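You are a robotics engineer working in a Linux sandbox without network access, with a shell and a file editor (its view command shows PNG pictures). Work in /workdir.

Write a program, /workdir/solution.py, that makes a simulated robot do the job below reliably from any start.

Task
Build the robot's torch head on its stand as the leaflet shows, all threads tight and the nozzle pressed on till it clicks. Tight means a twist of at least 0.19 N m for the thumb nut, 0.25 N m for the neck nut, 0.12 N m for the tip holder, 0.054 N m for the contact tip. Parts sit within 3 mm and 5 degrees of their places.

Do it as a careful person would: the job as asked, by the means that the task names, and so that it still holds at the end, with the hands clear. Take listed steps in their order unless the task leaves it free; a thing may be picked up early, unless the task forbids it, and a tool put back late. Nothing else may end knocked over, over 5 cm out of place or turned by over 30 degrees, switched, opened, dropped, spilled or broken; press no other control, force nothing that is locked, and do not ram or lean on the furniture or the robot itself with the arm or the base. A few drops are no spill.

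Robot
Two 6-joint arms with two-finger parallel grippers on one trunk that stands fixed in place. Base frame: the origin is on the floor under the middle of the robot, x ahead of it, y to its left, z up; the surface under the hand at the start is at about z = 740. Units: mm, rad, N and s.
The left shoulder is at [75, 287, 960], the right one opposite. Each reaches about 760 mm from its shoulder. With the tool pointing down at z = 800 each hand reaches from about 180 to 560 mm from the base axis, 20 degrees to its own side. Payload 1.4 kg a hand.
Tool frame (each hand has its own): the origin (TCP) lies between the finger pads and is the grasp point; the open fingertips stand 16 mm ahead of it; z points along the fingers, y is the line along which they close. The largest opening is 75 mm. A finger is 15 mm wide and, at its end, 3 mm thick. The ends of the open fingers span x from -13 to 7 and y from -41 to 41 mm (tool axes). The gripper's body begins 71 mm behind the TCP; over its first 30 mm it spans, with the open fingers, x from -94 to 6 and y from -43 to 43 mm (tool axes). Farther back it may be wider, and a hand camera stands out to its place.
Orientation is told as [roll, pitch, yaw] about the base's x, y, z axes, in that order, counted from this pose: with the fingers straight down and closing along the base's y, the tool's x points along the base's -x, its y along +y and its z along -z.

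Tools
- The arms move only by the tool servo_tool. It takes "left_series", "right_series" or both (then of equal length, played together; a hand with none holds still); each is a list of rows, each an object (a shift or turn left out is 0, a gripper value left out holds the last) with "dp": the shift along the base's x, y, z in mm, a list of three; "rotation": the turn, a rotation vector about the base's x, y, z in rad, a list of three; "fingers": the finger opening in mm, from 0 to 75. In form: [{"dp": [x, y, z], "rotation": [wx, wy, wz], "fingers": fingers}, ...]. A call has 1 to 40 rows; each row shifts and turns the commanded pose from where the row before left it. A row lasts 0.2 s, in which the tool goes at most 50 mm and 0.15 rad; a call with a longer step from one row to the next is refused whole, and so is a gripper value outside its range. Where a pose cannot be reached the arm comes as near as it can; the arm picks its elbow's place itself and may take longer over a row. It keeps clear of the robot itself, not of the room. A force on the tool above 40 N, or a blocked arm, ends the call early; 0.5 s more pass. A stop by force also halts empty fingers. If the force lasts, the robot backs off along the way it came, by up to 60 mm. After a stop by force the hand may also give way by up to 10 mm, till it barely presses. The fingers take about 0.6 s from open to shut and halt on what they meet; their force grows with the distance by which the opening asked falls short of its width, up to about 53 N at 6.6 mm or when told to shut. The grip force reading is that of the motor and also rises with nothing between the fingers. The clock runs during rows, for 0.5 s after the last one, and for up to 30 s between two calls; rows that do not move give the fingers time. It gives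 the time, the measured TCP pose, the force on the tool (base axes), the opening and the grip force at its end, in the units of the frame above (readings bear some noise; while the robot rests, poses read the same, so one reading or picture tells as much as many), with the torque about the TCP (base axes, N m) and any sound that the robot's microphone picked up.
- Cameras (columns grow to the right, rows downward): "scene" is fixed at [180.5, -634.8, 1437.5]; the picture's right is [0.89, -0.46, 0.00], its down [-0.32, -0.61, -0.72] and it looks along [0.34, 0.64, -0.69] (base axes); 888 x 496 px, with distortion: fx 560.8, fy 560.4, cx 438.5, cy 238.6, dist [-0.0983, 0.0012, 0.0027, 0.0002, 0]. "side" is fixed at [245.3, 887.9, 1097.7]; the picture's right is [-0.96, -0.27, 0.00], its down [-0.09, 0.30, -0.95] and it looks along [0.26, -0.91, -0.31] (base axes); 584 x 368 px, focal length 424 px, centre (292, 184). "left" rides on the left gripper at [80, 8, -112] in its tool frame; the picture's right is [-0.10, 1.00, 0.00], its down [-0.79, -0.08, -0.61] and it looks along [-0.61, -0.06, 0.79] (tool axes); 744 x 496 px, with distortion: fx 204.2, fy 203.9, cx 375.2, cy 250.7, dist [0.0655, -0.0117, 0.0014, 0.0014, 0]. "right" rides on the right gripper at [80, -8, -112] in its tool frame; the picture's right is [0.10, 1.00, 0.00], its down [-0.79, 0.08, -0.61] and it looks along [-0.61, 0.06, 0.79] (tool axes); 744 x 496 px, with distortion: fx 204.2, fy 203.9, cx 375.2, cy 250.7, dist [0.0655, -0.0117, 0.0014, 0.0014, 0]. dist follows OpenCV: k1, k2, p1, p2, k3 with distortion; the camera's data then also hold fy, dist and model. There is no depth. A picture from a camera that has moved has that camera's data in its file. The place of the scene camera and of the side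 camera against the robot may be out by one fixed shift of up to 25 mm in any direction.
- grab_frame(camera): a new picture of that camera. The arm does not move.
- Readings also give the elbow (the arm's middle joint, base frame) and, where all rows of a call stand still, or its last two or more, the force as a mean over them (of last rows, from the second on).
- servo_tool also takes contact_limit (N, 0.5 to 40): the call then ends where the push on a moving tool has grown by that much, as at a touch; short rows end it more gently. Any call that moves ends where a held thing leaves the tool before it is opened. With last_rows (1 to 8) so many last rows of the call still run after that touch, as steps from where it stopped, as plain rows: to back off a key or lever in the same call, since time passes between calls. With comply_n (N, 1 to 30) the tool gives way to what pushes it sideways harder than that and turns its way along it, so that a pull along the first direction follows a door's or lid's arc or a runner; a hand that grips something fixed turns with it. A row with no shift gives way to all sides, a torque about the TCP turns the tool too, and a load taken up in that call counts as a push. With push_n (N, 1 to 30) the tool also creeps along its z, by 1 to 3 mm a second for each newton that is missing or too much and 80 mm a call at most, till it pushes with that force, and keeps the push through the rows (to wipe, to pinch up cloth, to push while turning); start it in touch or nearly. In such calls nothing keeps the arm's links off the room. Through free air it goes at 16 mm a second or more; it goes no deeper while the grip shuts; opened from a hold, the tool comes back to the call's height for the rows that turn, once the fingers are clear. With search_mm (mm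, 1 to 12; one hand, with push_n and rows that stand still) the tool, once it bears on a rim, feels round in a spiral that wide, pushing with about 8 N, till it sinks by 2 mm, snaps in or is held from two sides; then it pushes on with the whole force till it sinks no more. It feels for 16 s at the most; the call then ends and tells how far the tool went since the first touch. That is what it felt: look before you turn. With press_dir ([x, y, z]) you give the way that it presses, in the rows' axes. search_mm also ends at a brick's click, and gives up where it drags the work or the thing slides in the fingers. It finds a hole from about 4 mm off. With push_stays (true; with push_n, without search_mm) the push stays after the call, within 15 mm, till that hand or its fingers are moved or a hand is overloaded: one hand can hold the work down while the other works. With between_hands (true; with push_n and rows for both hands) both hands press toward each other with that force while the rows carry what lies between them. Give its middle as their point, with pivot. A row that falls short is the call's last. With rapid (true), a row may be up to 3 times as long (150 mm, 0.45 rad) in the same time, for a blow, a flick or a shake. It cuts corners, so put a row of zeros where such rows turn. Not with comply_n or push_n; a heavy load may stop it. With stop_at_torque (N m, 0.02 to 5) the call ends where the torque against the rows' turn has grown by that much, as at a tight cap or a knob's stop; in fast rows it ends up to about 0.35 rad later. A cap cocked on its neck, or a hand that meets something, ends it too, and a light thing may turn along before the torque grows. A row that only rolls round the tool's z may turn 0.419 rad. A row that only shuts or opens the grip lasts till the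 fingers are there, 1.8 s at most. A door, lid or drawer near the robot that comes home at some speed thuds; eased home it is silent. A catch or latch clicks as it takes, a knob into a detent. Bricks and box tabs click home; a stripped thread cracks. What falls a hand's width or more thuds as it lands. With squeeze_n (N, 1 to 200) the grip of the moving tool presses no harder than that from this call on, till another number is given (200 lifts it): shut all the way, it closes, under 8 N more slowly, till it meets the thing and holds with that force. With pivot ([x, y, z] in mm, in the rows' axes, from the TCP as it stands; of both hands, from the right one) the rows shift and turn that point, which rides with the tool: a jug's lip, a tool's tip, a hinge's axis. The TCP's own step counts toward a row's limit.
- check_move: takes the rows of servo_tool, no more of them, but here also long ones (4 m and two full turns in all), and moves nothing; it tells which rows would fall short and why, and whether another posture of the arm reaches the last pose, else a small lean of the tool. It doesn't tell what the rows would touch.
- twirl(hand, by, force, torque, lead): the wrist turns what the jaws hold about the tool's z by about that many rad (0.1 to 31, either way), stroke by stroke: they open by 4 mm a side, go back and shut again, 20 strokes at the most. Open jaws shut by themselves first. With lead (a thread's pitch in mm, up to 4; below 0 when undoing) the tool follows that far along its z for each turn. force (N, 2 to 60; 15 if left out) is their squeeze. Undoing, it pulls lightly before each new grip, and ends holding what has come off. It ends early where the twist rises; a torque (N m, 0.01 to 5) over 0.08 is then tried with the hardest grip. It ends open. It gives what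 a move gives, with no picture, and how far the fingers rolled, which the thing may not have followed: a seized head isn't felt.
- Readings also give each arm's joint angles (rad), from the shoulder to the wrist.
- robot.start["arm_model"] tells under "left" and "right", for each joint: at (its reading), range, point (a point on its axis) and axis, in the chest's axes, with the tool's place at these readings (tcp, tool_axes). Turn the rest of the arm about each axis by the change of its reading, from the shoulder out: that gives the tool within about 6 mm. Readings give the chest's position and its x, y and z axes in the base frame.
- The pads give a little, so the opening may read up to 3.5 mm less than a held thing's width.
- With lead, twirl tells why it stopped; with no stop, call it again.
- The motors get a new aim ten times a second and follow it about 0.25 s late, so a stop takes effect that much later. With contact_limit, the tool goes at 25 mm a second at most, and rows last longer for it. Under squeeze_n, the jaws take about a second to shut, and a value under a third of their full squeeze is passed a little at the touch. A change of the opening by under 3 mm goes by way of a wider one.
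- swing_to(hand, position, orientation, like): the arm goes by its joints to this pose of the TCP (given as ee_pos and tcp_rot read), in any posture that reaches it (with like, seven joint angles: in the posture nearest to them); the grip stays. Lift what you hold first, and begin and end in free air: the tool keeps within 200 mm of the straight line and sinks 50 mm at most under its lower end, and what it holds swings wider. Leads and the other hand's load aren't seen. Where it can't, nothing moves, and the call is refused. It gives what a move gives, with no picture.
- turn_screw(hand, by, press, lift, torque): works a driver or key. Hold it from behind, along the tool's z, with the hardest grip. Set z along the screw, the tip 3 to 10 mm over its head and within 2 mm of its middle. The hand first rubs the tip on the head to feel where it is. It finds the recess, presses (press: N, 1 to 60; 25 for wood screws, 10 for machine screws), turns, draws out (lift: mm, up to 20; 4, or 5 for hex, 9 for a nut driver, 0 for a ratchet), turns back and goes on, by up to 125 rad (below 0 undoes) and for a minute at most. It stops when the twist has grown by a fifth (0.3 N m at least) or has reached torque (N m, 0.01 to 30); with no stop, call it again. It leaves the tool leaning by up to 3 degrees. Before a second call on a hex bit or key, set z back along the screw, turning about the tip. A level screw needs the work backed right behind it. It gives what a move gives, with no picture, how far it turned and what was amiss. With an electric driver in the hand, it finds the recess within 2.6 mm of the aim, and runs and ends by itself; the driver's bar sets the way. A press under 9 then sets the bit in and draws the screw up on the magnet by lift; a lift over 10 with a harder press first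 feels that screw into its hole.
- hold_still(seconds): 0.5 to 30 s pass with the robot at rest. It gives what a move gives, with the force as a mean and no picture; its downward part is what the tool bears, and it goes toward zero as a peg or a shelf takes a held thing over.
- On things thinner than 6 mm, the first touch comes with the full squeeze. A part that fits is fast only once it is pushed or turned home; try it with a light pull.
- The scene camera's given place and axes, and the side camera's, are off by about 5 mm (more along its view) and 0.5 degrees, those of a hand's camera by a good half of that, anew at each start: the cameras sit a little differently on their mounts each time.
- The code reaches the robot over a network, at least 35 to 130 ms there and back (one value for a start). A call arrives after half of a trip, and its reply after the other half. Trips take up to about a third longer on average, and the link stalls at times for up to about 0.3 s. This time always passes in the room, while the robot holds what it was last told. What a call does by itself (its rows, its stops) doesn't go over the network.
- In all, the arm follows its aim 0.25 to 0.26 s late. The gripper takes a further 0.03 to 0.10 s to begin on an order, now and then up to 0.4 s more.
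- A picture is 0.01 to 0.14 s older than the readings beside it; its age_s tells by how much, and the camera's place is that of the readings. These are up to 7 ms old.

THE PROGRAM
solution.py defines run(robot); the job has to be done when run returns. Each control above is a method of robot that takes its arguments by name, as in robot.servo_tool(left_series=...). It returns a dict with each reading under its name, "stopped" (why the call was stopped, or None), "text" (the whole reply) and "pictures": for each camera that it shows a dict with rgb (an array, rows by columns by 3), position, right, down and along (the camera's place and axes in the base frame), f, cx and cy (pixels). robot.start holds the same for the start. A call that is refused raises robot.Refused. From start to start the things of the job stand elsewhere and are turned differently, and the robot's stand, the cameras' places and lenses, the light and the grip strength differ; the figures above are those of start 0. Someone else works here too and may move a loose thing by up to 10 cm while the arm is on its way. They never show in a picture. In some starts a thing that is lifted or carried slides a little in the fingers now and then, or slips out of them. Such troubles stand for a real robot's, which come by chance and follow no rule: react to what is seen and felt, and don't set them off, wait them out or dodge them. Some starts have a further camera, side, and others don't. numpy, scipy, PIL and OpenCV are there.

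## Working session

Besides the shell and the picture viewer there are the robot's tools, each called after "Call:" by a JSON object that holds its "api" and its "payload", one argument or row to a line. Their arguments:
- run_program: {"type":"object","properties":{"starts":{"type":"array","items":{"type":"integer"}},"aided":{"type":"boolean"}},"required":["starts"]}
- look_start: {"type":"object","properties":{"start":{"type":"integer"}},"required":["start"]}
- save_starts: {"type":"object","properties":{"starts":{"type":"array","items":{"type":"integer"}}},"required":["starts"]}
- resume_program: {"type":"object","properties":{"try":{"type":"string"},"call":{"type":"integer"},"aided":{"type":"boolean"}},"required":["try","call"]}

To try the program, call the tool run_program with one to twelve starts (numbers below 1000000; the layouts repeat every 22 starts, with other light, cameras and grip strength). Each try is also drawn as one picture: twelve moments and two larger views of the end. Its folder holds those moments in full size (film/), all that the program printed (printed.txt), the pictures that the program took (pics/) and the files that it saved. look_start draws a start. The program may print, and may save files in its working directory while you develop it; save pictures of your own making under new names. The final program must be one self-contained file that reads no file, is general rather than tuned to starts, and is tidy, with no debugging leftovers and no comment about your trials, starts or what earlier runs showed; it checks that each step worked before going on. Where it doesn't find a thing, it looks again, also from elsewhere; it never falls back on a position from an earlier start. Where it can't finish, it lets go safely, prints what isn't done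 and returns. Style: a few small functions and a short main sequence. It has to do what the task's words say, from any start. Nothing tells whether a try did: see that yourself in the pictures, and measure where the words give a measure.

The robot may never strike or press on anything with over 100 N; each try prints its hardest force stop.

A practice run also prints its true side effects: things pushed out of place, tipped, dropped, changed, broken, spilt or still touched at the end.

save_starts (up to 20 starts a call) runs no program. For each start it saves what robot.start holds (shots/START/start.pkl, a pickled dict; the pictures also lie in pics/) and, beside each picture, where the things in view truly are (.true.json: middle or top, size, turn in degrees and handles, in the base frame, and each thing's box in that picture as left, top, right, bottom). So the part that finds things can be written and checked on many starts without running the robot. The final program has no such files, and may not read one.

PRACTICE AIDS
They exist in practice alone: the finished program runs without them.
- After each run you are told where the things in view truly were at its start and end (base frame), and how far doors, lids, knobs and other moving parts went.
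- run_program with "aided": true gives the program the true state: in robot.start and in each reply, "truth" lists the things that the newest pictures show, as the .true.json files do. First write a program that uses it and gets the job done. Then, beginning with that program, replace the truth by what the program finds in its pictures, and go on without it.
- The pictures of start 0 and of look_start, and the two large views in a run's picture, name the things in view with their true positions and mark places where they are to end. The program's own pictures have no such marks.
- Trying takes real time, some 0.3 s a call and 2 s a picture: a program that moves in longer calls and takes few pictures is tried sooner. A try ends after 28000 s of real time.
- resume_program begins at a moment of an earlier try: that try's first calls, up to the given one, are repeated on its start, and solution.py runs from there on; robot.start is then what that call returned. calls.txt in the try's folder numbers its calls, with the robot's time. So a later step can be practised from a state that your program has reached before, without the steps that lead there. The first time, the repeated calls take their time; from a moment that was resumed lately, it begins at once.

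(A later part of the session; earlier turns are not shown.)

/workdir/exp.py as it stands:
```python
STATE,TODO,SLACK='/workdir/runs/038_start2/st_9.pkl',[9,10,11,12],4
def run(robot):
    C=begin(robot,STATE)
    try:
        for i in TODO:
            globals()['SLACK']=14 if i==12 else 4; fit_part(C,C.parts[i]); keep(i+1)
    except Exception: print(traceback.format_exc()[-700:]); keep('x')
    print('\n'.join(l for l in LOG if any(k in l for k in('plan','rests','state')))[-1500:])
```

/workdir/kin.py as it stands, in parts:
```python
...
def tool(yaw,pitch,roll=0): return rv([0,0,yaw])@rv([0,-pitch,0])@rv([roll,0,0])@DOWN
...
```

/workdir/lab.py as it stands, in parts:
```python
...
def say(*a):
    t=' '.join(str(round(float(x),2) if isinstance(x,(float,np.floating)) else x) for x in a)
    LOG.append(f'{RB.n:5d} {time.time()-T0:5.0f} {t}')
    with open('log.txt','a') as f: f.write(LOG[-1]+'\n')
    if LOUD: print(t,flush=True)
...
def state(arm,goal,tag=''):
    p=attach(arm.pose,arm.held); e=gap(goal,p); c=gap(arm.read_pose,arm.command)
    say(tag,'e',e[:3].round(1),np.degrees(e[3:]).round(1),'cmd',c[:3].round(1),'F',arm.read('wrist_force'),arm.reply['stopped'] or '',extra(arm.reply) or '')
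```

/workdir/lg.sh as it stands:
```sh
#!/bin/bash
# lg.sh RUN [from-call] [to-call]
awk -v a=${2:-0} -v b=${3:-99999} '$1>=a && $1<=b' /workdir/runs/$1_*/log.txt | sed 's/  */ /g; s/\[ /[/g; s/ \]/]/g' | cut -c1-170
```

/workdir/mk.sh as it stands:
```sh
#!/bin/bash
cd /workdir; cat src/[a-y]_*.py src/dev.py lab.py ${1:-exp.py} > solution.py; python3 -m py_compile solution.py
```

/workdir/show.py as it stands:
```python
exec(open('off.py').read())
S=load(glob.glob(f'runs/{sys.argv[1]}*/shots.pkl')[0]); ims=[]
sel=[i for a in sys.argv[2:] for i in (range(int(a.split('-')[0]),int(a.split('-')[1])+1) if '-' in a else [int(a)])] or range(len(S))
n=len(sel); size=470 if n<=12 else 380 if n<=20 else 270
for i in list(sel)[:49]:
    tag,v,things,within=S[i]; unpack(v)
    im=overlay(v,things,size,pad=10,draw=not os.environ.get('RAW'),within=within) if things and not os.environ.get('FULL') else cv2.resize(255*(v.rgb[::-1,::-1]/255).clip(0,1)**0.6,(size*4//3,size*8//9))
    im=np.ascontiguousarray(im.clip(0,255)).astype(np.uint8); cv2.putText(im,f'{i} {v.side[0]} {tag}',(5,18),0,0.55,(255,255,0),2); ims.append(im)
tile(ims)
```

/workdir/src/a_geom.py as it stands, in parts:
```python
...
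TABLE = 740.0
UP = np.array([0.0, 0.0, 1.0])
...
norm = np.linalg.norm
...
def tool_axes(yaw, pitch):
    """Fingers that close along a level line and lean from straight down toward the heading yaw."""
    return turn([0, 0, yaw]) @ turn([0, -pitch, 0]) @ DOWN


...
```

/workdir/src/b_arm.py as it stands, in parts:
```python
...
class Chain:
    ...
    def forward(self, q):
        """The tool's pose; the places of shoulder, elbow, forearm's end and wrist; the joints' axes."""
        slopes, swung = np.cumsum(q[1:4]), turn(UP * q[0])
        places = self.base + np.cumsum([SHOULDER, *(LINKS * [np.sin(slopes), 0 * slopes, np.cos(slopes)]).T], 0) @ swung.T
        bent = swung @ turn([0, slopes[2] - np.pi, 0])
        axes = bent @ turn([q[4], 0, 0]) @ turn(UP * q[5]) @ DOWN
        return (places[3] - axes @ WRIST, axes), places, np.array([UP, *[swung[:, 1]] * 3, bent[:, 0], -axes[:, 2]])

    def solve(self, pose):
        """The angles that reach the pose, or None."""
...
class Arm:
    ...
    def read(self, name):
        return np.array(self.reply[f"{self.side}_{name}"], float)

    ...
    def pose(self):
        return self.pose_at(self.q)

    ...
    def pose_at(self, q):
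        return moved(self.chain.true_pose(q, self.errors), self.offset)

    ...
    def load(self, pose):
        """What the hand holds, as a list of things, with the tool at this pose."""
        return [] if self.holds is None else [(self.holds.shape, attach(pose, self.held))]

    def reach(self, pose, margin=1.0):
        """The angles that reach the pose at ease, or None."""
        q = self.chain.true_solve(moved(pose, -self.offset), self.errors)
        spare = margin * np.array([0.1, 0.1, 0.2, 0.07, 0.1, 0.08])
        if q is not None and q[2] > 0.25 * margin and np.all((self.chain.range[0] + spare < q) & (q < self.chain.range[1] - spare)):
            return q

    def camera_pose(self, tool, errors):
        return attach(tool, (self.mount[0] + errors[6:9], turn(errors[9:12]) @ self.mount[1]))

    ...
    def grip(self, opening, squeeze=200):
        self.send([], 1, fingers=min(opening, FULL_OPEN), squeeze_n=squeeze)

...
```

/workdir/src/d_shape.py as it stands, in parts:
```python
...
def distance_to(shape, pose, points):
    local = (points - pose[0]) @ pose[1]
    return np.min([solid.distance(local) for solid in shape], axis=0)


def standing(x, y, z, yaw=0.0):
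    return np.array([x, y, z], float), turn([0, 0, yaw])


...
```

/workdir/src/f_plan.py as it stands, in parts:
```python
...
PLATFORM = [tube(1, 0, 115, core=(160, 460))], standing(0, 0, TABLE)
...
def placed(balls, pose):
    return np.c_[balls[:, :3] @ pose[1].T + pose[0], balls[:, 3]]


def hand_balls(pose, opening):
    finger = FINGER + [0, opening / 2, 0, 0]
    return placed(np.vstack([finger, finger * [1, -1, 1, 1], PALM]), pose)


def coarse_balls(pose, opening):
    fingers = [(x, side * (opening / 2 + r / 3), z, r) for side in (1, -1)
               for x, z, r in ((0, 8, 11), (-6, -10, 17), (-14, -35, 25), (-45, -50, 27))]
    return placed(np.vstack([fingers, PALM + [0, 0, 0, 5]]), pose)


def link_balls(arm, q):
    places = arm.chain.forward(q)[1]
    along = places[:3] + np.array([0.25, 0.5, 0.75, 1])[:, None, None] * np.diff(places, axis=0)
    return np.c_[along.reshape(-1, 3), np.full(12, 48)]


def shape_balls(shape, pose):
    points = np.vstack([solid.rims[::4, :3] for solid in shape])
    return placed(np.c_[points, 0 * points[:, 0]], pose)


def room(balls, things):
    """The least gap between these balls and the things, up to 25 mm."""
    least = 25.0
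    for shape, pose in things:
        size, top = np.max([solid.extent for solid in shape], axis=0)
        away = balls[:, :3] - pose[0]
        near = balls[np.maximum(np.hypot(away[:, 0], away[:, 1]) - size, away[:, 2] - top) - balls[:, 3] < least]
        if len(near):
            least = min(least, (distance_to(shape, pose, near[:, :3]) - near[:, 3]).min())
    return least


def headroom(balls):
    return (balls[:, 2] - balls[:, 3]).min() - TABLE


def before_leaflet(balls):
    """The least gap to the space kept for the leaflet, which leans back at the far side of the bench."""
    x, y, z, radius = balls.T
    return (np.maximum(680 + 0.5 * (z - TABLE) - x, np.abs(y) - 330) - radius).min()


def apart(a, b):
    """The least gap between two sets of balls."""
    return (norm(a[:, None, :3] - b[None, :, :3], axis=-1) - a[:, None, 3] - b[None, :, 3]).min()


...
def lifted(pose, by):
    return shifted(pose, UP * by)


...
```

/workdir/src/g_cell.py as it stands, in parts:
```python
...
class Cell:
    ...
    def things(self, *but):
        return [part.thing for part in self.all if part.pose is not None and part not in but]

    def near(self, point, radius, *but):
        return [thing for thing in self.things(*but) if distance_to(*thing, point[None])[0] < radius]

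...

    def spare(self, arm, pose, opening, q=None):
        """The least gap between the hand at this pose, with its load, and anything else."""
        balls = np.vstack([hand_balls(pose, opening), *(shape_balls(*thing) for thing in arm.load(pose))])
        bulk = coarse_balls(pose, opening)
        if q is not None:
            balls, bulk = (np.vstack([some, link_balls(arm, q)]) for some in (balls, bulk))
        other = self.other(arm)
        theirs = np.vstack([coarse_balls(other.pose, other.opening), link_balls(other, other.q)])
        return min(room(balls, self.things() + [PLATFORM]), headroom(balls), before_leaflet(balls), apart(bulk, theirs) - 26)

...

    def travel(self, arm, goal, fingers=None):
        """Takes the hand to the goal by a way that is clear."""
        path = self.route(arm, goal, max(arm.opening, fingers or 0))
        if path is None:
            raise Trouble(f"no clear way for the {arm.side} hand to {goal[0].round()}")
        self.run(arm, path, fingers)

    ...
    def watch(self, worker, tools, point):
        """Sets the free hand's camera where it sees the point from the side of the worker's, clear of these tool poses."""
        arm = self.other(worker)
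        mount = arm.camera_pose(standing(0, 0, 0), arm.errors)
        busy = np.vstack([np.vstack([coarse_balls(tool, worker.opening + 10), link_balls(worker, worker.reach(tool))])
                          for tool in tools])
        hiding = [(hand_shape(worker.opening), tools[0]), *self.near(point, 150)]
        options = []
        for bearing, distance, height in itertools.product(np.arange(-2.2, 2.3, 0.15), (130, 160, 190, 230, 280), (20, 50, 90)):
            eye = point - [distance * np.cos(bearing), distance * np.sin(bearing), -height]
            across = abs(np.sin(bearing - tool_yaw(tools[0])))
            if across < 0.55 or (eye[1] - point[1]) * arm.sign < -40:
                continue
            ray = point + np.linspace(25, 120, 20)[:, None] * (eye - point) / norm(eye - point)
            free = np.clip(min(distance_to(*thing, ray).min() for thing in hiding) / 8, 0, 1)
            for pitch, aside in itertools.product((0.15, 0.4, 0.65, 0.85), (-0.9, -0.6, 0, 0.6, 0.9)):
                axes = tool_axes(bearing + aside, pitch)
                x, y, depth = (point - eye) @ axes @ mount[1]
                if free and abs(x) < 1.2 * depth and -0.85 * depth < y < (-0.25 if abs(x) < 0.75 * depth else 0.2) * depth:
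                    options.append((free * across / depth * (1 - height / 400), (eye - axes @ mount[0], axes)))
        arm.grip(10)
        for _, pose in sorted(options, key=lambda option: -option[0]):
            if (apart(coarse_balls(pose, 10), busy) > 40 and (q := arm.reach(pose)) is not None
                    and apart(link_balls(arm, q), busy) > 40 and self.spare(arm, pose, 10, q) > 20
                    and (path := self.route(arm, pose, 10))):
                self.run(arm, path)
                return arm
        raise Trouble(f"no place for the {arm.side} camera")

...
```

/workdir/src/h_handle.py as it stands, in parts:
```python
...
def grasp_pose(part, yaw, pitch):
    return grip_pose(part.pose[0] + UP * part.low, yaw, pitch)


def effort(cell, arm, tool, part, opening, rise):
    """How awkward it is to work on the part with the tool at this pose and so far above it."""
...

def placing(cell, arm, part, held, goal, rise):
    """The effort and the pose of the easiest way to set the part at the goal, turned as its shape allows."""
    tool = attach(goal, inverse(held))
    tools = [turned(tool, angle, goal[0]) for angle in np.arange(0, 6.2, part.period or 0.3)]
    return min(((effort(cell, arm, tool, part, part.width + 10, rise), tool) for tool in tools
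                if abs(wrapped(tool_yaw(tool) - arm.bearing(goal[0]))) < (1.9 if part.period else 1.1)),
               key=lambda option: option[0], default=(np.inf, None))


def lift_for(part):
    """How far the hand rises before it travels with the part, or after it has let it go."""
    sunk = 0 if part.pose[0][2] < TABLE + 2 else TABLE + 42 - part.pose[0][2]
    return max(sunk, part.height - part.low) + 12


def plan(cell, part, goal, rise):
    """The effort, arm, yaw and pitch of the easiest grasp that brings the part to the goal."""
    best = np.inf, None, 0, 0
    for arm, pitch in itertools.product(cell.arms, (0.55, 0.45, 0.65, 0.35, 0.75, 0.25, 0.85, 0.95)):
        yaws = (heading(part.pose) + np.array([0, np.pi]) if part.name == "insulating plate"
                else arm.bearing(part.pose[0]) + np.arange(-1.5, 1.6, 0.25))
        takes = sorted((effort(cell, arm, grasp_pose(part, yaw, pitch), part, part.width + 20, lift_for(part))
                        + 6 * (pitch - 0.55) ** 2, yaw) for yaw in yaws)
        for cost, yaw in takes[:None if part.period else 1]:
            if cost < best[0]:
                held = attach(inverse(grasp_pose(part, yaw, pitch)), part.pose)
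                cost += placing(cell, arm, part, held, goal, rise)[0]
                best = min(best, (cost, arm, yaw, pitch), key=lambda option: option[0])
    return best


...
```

Call:
{"api": "resume_program", "payload": {
  "try": "038_start2",
  "call": 264
}}

```text
start 2: the program ran to its end; ended at 816 s after 128 calls; force stops 0; side effects: none; picture: runs/040_start2/film.png
truly, at the start (base frame, mm): insulating plate middle [276.0, 270.0, 745.0], turned 108.0 degrees; torch body middle [542.0, 234.0, 766.0], turned 31.0 degrees; rubber boot middle [641.0, 386.0, 755.0], turned 47.0 degrees; torch neck middle [570.0, -105.0, 808.0], turned -90.0 degrees; wire liner middle [570.0, -165.0, 768.0], turned -90.0 degrees; insulator sleeve middle [421.0, -171.0, 747.0], turned -28.0 degrees; gas diffuser middle [563.0, 102.0, 746.0], turned -148.0 degrees; thumb nut middle [582.0, 495.0, 749.0], turned -35.0 degrees; thumb nut middle [391.0, 100.0, 749.0], turned 23.0 degrees; neck nut middle [493.0, -252.0, 749.0], turned 111.0 degrees; tip holder middle [492.0, -79.0, 758.0], turned 58.0 degrees; contact tip middle [570.0, -220.0, 791.0], turned -90.0 degrees; gas nozzle middle [368.0, -26.0, 777.0], turned 160.0 degrees
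truly, at the end (base frame, mm): insulating plate middle [490.0, 51.0, 773.0], turned 90.0 degrees; torch body middle [490.0, 51.0, 804.0], turned 89.0 degrees; rubber boot middle [641.0, 386.0, 755.0], turned 47.0 degrees; torch neck middle [490.0, 51.0, 856.0], turned -90.0 degrees; insulator sleeve middle [490.0, 51.0, 883.0], turned 0.0 degrees; gas diffuser middle [563.0, 102.0, 746.0], turned -148.0 degrees; thumb nut middle [582.0, 495.0, 749.0], turned -35.0 degrees; thumb nut middle [391.0, 100.0, 749.0], turned 23.0 degrees; neck nut middle [493.0, -252.0, 749.0], turned 111.0 degrees; tip holder middle [490.0, 51.0, 908.0], turned 37.0 degrees; contact tip middle [570.0, -220.0, 791.0], turned -90.0 degrees; gas nozzle middle [368.0, -26.0, 777.0], turned 160.0 degrees; leaflet middle [806.0, 17.0, 873.0], turned -86.0 degrees
s()['SLACK']=14 if i==12 else 4; fit_part(C,C.parts[i]); keep(i+1)
                                           ~~~~~~~~^^^^^^^^^^^^^^
  File "solution.py", line 1180, in fit_part
    take(cell, arm, part, yaw, pitch)
    ~~~~^^^^^^^^^^^^^^^^^^^^^^^^^^^^^
  File "solution.py", line 1018, in take
    cell.travel(arm, lifted(grasp_pose(part, yaw, pitch), rise), fingers=min(part.width + 22, FULL_OPEN))
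    ~~~~~~~~~~~^^^^^^^^^^^^^^^^^^^^^^^^^^^^^^^^^^^^^^^^^^^^^^^^^^^^^^^^^^^^^^^^^^^^^^^^^^^^^^^^^^^^^^^^^^
  File "solution.py", line 882, in travel
    raise Trouble(f"no clear way for the {arm.side} hand to {goal[0].round()}")
<run_path>.Trouble: no clear way for the left hand to [562. 101. 781.]

  264     1 plan tip holder right 2.01 0.72 0.65
  392   383 rests [ 0.42  0.2   0.04  0.    0.   -1.56]
  392   383 state 10 calls 392
  392   383 plan gas diffuser left 2.6 0.13 0.45
  392   386 state x calls 392
```

```bash
cd /workdir && ./lg.sh 040 264 | cut -c1-120 | grep -v "sink [0-4]\.\|spot\|#.* gauge" | head -130
```

```text
 264 1 plan tip holder right 2.01 0.72 0.65
 270 15 at grasp [-0.4 0.2 -0.09]
 271 16 opening 16.2 56.6
 277 41 watcher [507.46 191.76 917.08] 0.05 worker 0.69
 279 46 gauged e [-1.1 1.7 34.6] [-0.5 0.5 0.3] cmd [1. -0.6 0.9] F [-3.6 -3.6 -1.2] 
 284 55 gauged e [-1.6 1.2 5.5] [-0.2 0.1 0.2] cmd [1.8 1.8 3.2] F [2.6 3.1 1.] 
 288 62 gauged e [0.9 0.1 1.9] [-0.1 -0. -0.1] cmd [0.9 1.4 1.] F [0.7 0.3 1.4] 
 293 69 sink 6.9 e [3.8 3.9 -10.5] [1.1 -1.4 -0.] cmd [-3.9 -2.1 -5.] F [0.6 0.7 6.7] 
 294 70 sink 7.7 e [5.3 4. -11.7] [1.5 -1.6 0.] cmd [-7.9 -5.3 -11.5] F [-0.8 -0.5 10.] 
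 296 75 blocked e [5.9 5.1 2.8] [1.3 -1.7 -0.3] cmd [-7.9 -5.3 -11.5] F [-0.8 -0.5 10.] 
 302 111 screw left 0.65 0.78 -2.6
 310 132 #12 screw 0.71 [3.62 0. 0.] [0. 0. 0.] [(0.84, [0.6, 0.6, 0.4], 0.51)]
 313 146 stroke 2.6 16.4 26.6 0.05 [-6.3 1.9 -0.2] 2.57
 316 152 #13 screw 0.69 [3.75 0. 0.] [0. 0. 0.] [(0.84, [0.5, 1.0, -0.3], 0.49)]
 319 159 stroke 1.0 16.0 25.9 0.07 [-4.5 2.2 0.1] 0.97
 322 163 #14 screw 0.7 [3.33 0. 0.] [0. 0. 0.] [(0.84, [0.5, 0.7, 0.2], 0.49)]
 325 177 stroke 2.6 16.3 27.1 0.07 [-5.6 -0.3 -2.5] 2.57
 328 183 #15 screw 0.7 [2.71 0. 0.] [0. 0. 0.] [(0.84, [0.4, 0.4, 0.3], 0.5)]
 331 198 stroke 2.6 15.8 26.6 0.05 [-7.3 0.9 0.4] 2.58
 334 204 #16 screw 0.7 [2.47 0. 0.] [0. 0. 0.] [(0.84, [0.4, 0.7, -0.0], 0.51)]
 337 217 stroke 2.6 16.2 28.0 0.02 [-4.5 2.1 1.3] 2.56
 340 225 #17 screw 0.7 [2.19 0. 0.] [0. 0. 0.] [(0.84, [0.4, 0.8, -0.1], 0.51)]
 343 242 stroke 2.6 16.3 27.2 0.05 [-5.7 1. 0.7] 2.56
 346 249 #18 screw 0.71 [1.74 0. 0.] [0. 0. 0.] [(0.84, [0.3, 0.6, -0.2], 0.5)]
 349 266 stroke 2.6 16.2 27.5 0.02 [-7.4 1.4 -1.9] 2.59
 352 272 #19 screw 0.71 [1.5 0. 0.] [0. 0. 0.] [(0.85, [0.3, 0.7, -0.2], 0.49)]
 355 291 stroke 2.6 16.4 27.1 0.02 [-8.4 1.9 -1.2] 2.58
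 358 297 #20 screw 0.7 [1.04 0. 0.] [0. 0. 0.] [(0.84, [0.3, 0.5, -0.1], 0.51)]
 361 314 stroke 2.6 16.4 28.0 0.04 [-6. 1.1 0.7] 2.56
 364 321 #21 screw 0.71 [0.39 0. 0.] [0. 0. 0.] [(0.84, [0.3, 0.4, 0.1], 0.51)]
 367 337 stroke 2.6 16.0 27.2 0.04 [-6. 1.6 1.] 2.56
 370 343 #22 screw 0.71 [-0.08 0. 0.] [0. 0. 0.] [(0.84, [0.2, 0.2, 0.2], 0.53)]
 373 353 !! stopped in row 7 (left hand): the torque grew by the amount asked; the commanded pose is now the measured on
 373 353 stroke 2.6 16.3 28.3 -0.06 [-4.2 4.6 0.4] 0.53
 376 357 #23 screw 0.71 [-0.37 0. 0.] [0. 0. 0.] [(0.84, [0.3, 0.1, 0.5], 0.48)]
 379 362 !! stopped in row 4 (left hand): the torque grew by the amount asked; the commanded pose is now the measured on
 379 362 stroke 1.0 16.1 27.1 -0.06 [-3.8 3.6 -1.] 0.09
 382 366 #24 screw 0.71 [-0.39 0. 0.] [0. 0. 0.] [(0.84, [0.3, 0.2, 0.3], 0.49)]
 387 373 !! stopped in row 4 (left hand): the torque grew by the amount asked; the commanded pose is now the measured on
 387 373 stroke 1.0 16.1 27.2 -0.03 [-4.2 2.5 0.2] 0.22
 390 378 #25 screw 0.7 [-0.3 0. 0.] [0. 0. 0.] [(0.84, [0.3, 0.1, 0.4], 0.48)]
 392 383 rests [0.42 0.2 0.04 0. 0. -1.56]
 392 383 state 10 calls 392
 392 383 plan gas diffuser left 2.6 0.13 0.45
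 392 386 state x calls 392
```

```bash
cd /workdir
cat > /tmp/r.py <<'E'
exec(open('off.py').read())
C=load('runs/040_start2/st_10.pkl')['cell']; L,R=C.arms; part=C.parts[10]
g=lifted(grasp_pose(part,0.13,0.45),lift_for(part))
t=time.time()
for dz in range(0,260,20):
    p=lifted(g,dz); q=L.reach(p,0)
    if q is None: break
    print(dz,round(C.spare(L,p,42,q),1),round(room(hand_balls(p,42),C.things()),1),round(room(link_balls(L,q),C.things()),1),round(before_leaflet(hand_balls(p,42))))
t=time.time(); [C.spare(L,g,42,q) for i in range(50)]; print((time.time()-t)/50)
t=time.time(); [L.reach(g) for i in range(50)]; print((time.time()-t)/50)
print(L.pose[0],C.spare(L,L.pose,42,L.q),R.pose[0])
E
python3 /tmp/r.py; cat dry.py
```

```text
0 16.0 16.7 16.0 118
20 13.7 13.7 25.0 128
40 18.5 18.5 25.0 138
60 20.7 20.7 25.0 148
80 25.0 25.0 25.0 158
100 25.0 25.0 25.0 168
120 25.0 25.0 25.0 178
140 25.0 25.0 25.0 188
160 25.0 25.0 25.0 198
0.005020933151245117
0.0004884672164916993
[489.24  58.04 948.84] 13.101299625340754 [ 232.47 -528.67  988.16]
"""kinematic dry run of the planner: dry.py layouts..."""
exec(open('off.py').read())
def say(*a):
    if os.environ.get('V'): print('   ',*[round(float(x),2) if isinstance(x,(float,np.floating)) else x for x in a])
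def note(*a,**k): pass
def state(*a): pass
def extra(r): return []
ROWS=[0]
def send(s,aims,wait=0,fingers=None,**k):
    if aims: s.q=aims[-1]
    ROWS[0]+=len(aims)+wait
    if fingers is not None: s.reply=dict(s.reply); s.reply[s.side+'_opening']=fingers if fingers else s.W
Arm.send=send; STICKING*=0; Arm.settle=lambda s,g,**k:s.go(g)
def spot(cell,arm,part,*a,**k): arm.W=part.width-1
Cell.gauge=lambda *a,**k:0.6
def lower(cell,arm,watcher,goal,*a,**k): arm.go(attach(goal,inverse(arm.held)))
def strokes(cell,hand,part,*a,**k): part.pose=cell.seat(part); hand.W=part.width-1
def cell_for(s,jig=0):
    C=load('/tmp/st_s2.pkl')['cell']; C.stand,C.rack,*C.parts=C.all=kit(); rng=np.random.default_rng(s)
    for t in truth(s):
        if t['name'] in SHAPES:
            part=[p for p in C.parts if p.name==t['name'] and p.pose is None][0]
            part.pose=standing(*t['centre'][:2],t['foot_top_z'][0],np.radians(t['yaw']))
    n=C.parts[5].pose[0]
    for k,d in((C.stand,[-80,155]),(C.rack,[0,-60])): k.pose=standing(*(n[:2]+d),740,-np.pi/2)
    return C
if __name__=='__main__':
  for s in map(int,sys.argv[1:]):
    C=cell_for(s); t=time.time(); ROWS[0]=0; out=[]
    for part in C.parts:
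        try: fit_part(C,part)
        except Trouble as e:
            out.append(f'{part.name}: {e}'); part.pose=C.seat(part)
            for a in C.arms: a.holds=a.held=None; a.q=a.reach((np.array([230.0,530*a.sign,990]),tool_axes(0.9*a.sign,0.1)))
    print(s,round(time.time()-t),ROWS[0],*out,sep=' | ',flush=True)
```

```bash
cd /workdir && python3 - <<'E'
def sub(f,a,b):
    s=open(f).read(); assert s.count(a)==1,(f,a,s.count(a)); open(f,'w').write(s.replace(a,b))
s=open('src/g_cell.py').read()
i=s.index('    def spare('); j=s.index('    def travel(')
s=s[:i]+'''    def gaps(self, arm, opening):
        """A function of the arm's angles: where the tool is, the least gap to anything, and that to the bench."""
        home, other, things = standing(0, 0, 0), self.other(arm), self.things() + [PLATFORM]
        own = np.vstack([hand_balls(home, opening), *(shape_balls(*thing) for thing in arm.load(home))])
        bulk = coarse_balls(home, opening)
        theirs = np.vstack([coarse_balls(other.pose, other.opening), link_balls(other, other.q)])

        def at(q):
            pose, links = arm.pose_at(q), link_balls(arm, q)
            balls = np.vstack([placed(own, pose), links])
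            between_arms = apart(np.vstack([placed(bulk, pose), links]), theirs) - 26
            return pose[0], min(room(balls, things), before_leaflet(balls), between_arms), headroom(balls)

        return at

    def route(self, arm, goal, opening, effort=120):
        """Poses along a clear way to the goal, or None. It grows from both ends, first upward, then toward random poses."""
        gaps, roots, dice = self.gaps(arm, opening), [arm.q, arm.reach(goal, 0)], np.random.default_rng(0)
        if roots[1] is None:
            return None
        ends = [gaps(q) for q in roots]

        def clear(q):
            if q is None:
                return False
            at, spare, height = gaps(q)
            return (spare > min(14, *(end[1] - 1.5 + 0.15 * norm(at - end[0]) for end in ends))
                    and height > min(85, *(end[2] - 3 + 1.5 * norm((at - end[0])[:2]) for end in ends)))

        trees = []
        for root, end in zip(roots, (arm.pose, goal)):
            rising = [root, *itertools.takewhile(clear, (arm.reach(lifted(end, z), 0.5) for z in range(12, 130, 12)))]
            trees.append([rising[:count] for count in range(len(rising), 0, -3)])
        for attempt in range(effort):
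            via = trees[attempt][0][-1] if attempt < 2 else arm.reach(pose_between(arm, arm.pose, goal, dice))
            if via is None:
                continue
            met = []
            for tree in trees:
                way = tree[0] if attempt < 6 else min(tree, key=lambda way: pace(way[-1], via) + 0.2 * len(way))
                steps = np.linspace(way[-1], via, pace(way[-1], via) + 1)
                tree.append(way + list(itertools.takewhile(clear, steps)))
                met.append(len(tree[-1]) == len(way) + len(steps))
            if all(met):
                return [arm.pose_at(q) for q in trees[0][-1][1:] + trees[1][-1][::-1]]

'''+s[j:]
s=s.replace('''        arm.grip(10)
''','''        arm.grip(10)
        gaps = self.gaps(arm, 10)
''').replace('''self.spare(arm, pose, 10, q) > 20
                    and (path := self.route(arm, pose, 10))''','''min(gaps(q)[1:] - np.array([20, 30])) > 0
                    and (path := self.route(arm, pose, 10, 30))''')
open('src/g_cell.py','w').write(s)
open('src/f_plan.py','a').write('''

def pace(a, b):
    """The number of rows in which an arm goes from these angles to those."""
    return int(np.abs((b - a) * [30, 25, 20, 11, 10, 9]).max()) + 1


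def pose_between(arm, a, b, dice):
    """A random pose that may serve on the way from a to b."""
    share = dice.uniform(-0.2, 1.2)
    bearing = arm.bearing(a[0]) + share * (arm.bearing(b[0]) - arm.bearing(a[0])) + dice.normal(0, 0.15)
    xy = arm.chain.base[:2] + dice.uniform(300, 600) * np.array([np.cos(bearing), np.sin(bearing)])
    z = max(a[0][2], b[0][2]) + dice.uniform(-20, 130)
    return np.r_[xy, z], tool_axes(bearing + dice.normal(0, 0.4), dice.uniform(0.1, 0.95))
''')
sub('src/f_plan.py','''    least = 25.0
    for shape, pose in things:
        size, top = np.max([solid.extent for solid in shape], axis=0)
''','''    least, lowest = 25.0, headroom(balls) + TABLE
    for shape, pose in things:
        size, top = map(max, zip(*(solid.extent for solid in shape)))
        if lowest - pose[0][2] - top > least:
            continue
''')
s=open('lab.py').read()
s=s.replace("""'F',arm.read('wrist_force'),""","""'F',arm.read('wrist_force'),'lag',np.degrees(lag[1:4]).round(2),""").replace("""    say(tag,'e'""","""    lag=arm.chain.solve(arm.command)-arm.q; tool,places,axes=arm.chain.forward(arm.q); at=np.vstack([arm.chain.base,places,places[3]])
    tau=np.einsum('ij,ij->i',axes,np.cross(tool[0]-at,arm.read('wrist_force'))/1000+arm.read('ft_torque'))
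    open('tau.txt','a').write(' '.join(map(str,[*lag,*tau,arm.sign,RB.n]))+'\\n')
    say(tag,'e'""")
open('lab.py','w').write(s)
E
cat > /tmp/r.py <<'E'
exec(open('off.py').read())
C=load('runs/040_start2/st_10.pkl')['cell']; L,R=C.arms; part=C.parts[10]
g=lifted(grasp_pose(part,0.13,0.45),lift_for(part))
t=time.time(); p=C.route(L,g,42); print(time.time()-t,len(p)); print(np.array([x[0] for x in p[::3]]).round().tolist())
f=C.gaps(L,42); t=time.time(); [f(L.q) for i in range(100)]; print((time.time()-t)/100)
E
python3 /tmp/r.py
sed -i "s#^STATE.*#STATE,TODO,SLACK='/workdir/runs/040_start2/st_10.pkl',[10,11,12],4#" exp.py && ./mk.sh
```

```text
0.4201619625091553 33
[[489.0, 58.0, 961.0], [489.0, 58.0, 997.0], [480.0, 104.0, 1023.0], [458.0, 173.0, 1062.0], [497.0, 172.0, 1042.0], [556.0, 180.0, 1013.0], [577.0, 178.0, 988.0], [581.0, 158.0, 942.0], [581.0, 139.0, 895.0], [576.0, 121.0, 846.0], [566.0, 106.0, 797.0]]
0.002018568515777588
```

Call:
{"api": "resume_program", "payload": {
  "try": "040_start2",
  "call": 392
}}

```text
start 2: the program ran to its end; ended at 831 s after 7 calls; force stops 0; side effects: none; picture: runs/041_start2/film.png
truly, at the start (base frame, mm): insulating plate middle [276.0, 270.0, 745.0], turned 108.0 degrees; torch body middle [542.0, 234.0, 766.0], turned 31.0 degrees; rubber boot middle [641.0, 386.0, 755.0], turned 47.0 degrees; torch neck middle [570.0, -105.0, 808.0], turned -90.0 degrees; wire liner middle [570.0, -165.0, 768.0], turned -90.0 degrees; insulator sleeve middle [421.0, -171.0, 747.0], turned -28.0 degrees; gas diffuser middle [563.0, 102.0, 746.0], turned -148.0 degrees; thumb nut middle [582.0, 495.0, 749.0], turned -35.0 degrees; thumb nut middle [391.0, 100.0, 749.0], turned 23.0 degrees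; neck nut middle [493.0, -252.0, 749.0], turned 111.0 degrees; tip holder middle [492.0, -79.0, 758.0], turned 58.0 degrees; contact tip middle [570.0, -220.0, 791.0], turned -90.0 degrees; gas nozzle middle [368.0, -26.0, 777.0], turned 160.0 degrees
truly, at the end (base frame, mm): insulating plate middle [490.0, 51.0, 773.0], turned 90.0 degrees; torch body middle [490.0, 51.0, 804.0], turned 89.0 degrees; rubber boot middle [641.0, 386.0, 755.0], turned 47.0 degrees; torch neck middle [490.0, 51.0, 856.0], turned -90.0 degrees; insulator sleeve middle [490.0, 51.0, 883.0], turned -1.0 degrees; gas diffuser middle [563.0, 102.0, 746.0], turned -148.0 degrees; thumb nut middle [582.0, 495.0, 749.0], turned -35.0 degrees; thumb nut middle [391.0, 100.0, 749.0], turned 23.0 degrees; neck nut middle [493.0, -252.0, 749.0], turned 111.0 degrees; tip holder middle [490.0, 51.0, 908.0], turned 37.0 degrees; contact tip middle [570.0, -220.0, 791.0], turned -90.0 degrees; gas nozzle middle [368.0, -26.0, 777.0], turned 160.0 degrees; leaflet middle [806.0, 17.0, 873.0], turned -86.0 degrees
Traceback (most recent call last):
  File "solution.py", line 1284, in run
    globals()['SLACK']=14 if i==12 else 4; fit_part(C,C.parts[i]); keep(i+1)
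                                           ~~~~~~~~^^^^^^^^^^^^^^
  File "solution.py", line 1201, in fit_part
    take(cell, arm, part, yaw, pitch)
    ~~~~^^^^^^^^^^^^^^^^^^^^^^^^^^^^^
  File "solution.py", line 1041, in take
    spot(cell, arm, part, slack)
    ~~~~^^^^^^^^^^^^^^^^^^^^^^^^
  File "solution.py", line 1032, in spot
    raise Trouble(f"the {part.name} is not where it was")
<run_path>.Trouble: the gas diffuser is not where it was

  392   339 plan gas diffuser left 2.6 0.13 0.45
  399   350 state x calls 399
```

```bash
cd /workdir && ./lg.sh 041 392 | sed 's/cmd.*F/F/' | cut -c1-110 | grep -v "spot\|#.* gauge" | head -150
```

```text
 392 339 plan gas diffuser left 2.6 0.13 0.45
 399 350 state x calls 399
```

```bash
cd /workdir && ./lg.sh 041 392; python3 show.py 041
```

```text
 392 339 plan gas diffuser left 2.6 0.13 0.45
 395 346 #0 spot 0.51 [1.28 -2.06 0.] [0. 0. 0.] [(0.53,)]
 399 350 #1 spot 0.24 [0.13 0.09 0.] [0. 0. 0.] [(0.37,)]
 399 350 state x calls 399
```

View /workdir/v/a.png

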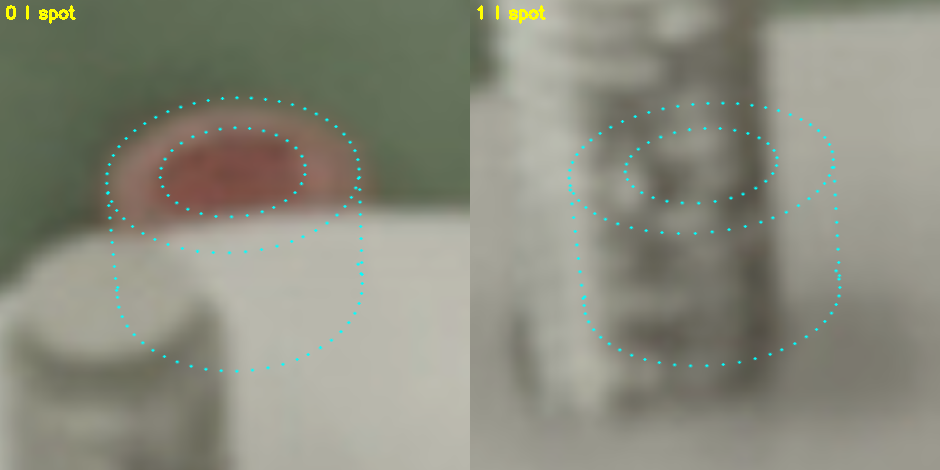

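```bash
cd /workdir && python3 - <<'E'
def sub(f,a,b):
    s=open(f).read(); assert s.count(a)==1,(f,a,s.count(a)); open(f,'w').write(s.replace(a,b))
f='src/h_handle.py'
sub(f,'def placing(','''def hidden(cell, arm, tool, part):
    """The share of the part that other things hide from the hand's camera."""
    eye = arm.camera_pose(tool, arm.errors)[0]
    ring = part.width / 2 * np.array([[1, 0, 0], [0, 1, 0], [-1, 0, 0], [0, -1, 0]])
    points = part.pose[0] + np.vstack([ring + UP * part.low, ring + UP * part.height])
    rays = points[:, None] + np.linspace(0.05, 0.95, 25)[:, None] * (eye - points)[:, None]
    return np.mean(np.any([np.zeros(8), *(distance_to(*thing, rays).min(1) < 0 for thing in cell.near(eye, 150, part))], axis=0))


def placing(''')
sub(f,'''        takes = sorted((effort(cell, arm, grasp_pose(part, yaw, pitch), part, part.width + 20, lift_for(part))
                        + 6 * (pitch - 0.55) ** 2, yaw) for yaw in yaws)
''','''        takes = [(effort(cell, arm, grasp_pose(part, yaw, pitch), part, part.width + 20, lift_for(part))
                  + 6 * (pitch - 0.55) ** 2, yaw) for yaw in yaws]
        takes = sorted((cost + 4 * hidden(cell, arm, grasp_pose(part, yaw, pitch), part), yaw) for cost, yaw in takes if cost < best[0])
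''')
E
./mk.sh
```

```text
(no output)
```

Call:
{"api": "resume_program", "payload": {
  "try": "040_start2",
  "call": 392
}}

```text
start 2: the program ran to its end; ended at 1359 s after 251 calls; force stops 0; side effects: none; picture: runs/042_start2/film.png
truly, at the start (base frame, mm): insulating plate middle [276.0, 270.0, 745.0], turned 108.0 degrees; torch body middle [542.0, 234.0, 766.0], turned 31.0 degrees; rubber boot middle [641.0, 386.0, 755.0], turned 47.0 degrees; torch neck middle [570.0, -105.0, 808.0], turned -90.0 degrees; wire liner middle [570.0, -165.0, 768.0], turned -90.0 degrees; insulator sleeve middle [421.0, -171.0, 747.0], turned -28.0 degrees; gas diffuser middle [563.0, 102.0, 746.0], turned -148.0 degrees; thumb nut middle [582.0, 495.0, 749.0], turned -35.0 degrees; thumb nut middle [391.0, 100.0, 749.0], turned 23.0 degrees; neck nut middle [493.0, -252.0, 749.0], turned 111.0 degrees; tip holder middle [492.0, -79.0, 758.0], turned 58.0 degrees; contact tip middle [570.0, -220.0, 791.0], turned -90.0 degrees; gas nozzle middle [368.0, -26.0, 777.0], turned 160.0 degrees
truly, at the end (base frame, mm): insulating plate middle [489.0, 50.0, 773.0], turned 90.0 degrees; torch body middle [489.0, 50.0, 804.0], turned 90.0 degrees; rubber boot middle [641.0, 386.0, 755.0], turned 47.0 degrees; torch neck middle [490.0, 49.0, 856.0], turned -90.0 degrees; insulator sleeve middle [490.0, 50.0, 883.0], turned -1.0 degrees; gas diffuser middle [489.0, 49.0, 919.0], turned -148.0 degrees; thumb nut middle [582.0, 495.0, 749.0], turned -35.0 degrees; thumb nut middle [391.0, 100.0, 749.0], turned 23.0 degrees; neck nut middle [493.0, -252.0, 749.0], turned 111.0 degrees; tip holder middle [490.0, 49.0, 908.0], turned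 38.0 degrees; gas nozzle middle [490.0, 48.0, 917.0], turned 177.0 degrees; leaflet middle [806.0, 17.0, 873.0], turned -86.0 degrees
  392     1 plan gas diffuser left 3.01 -0.37 0.35
  433    98 rests [ 0.47  0.19 -0.35  0.    0.    2.11]
  433    98 state 11 calls 433
  433    99 plan contact tip right 2.75 0.15 0.65
  569   492 rests [ 0.16  0.27  0.06  0.    0.   -1.56]
  569   492 state 12 calls 569
  569   494 plan gas nozzle left 1.7 -0.81 0.65
  643   691 rests [-1.82 -1.89  6.47  0.    0.    1.51]
  643   691 state 13 calls 643
```

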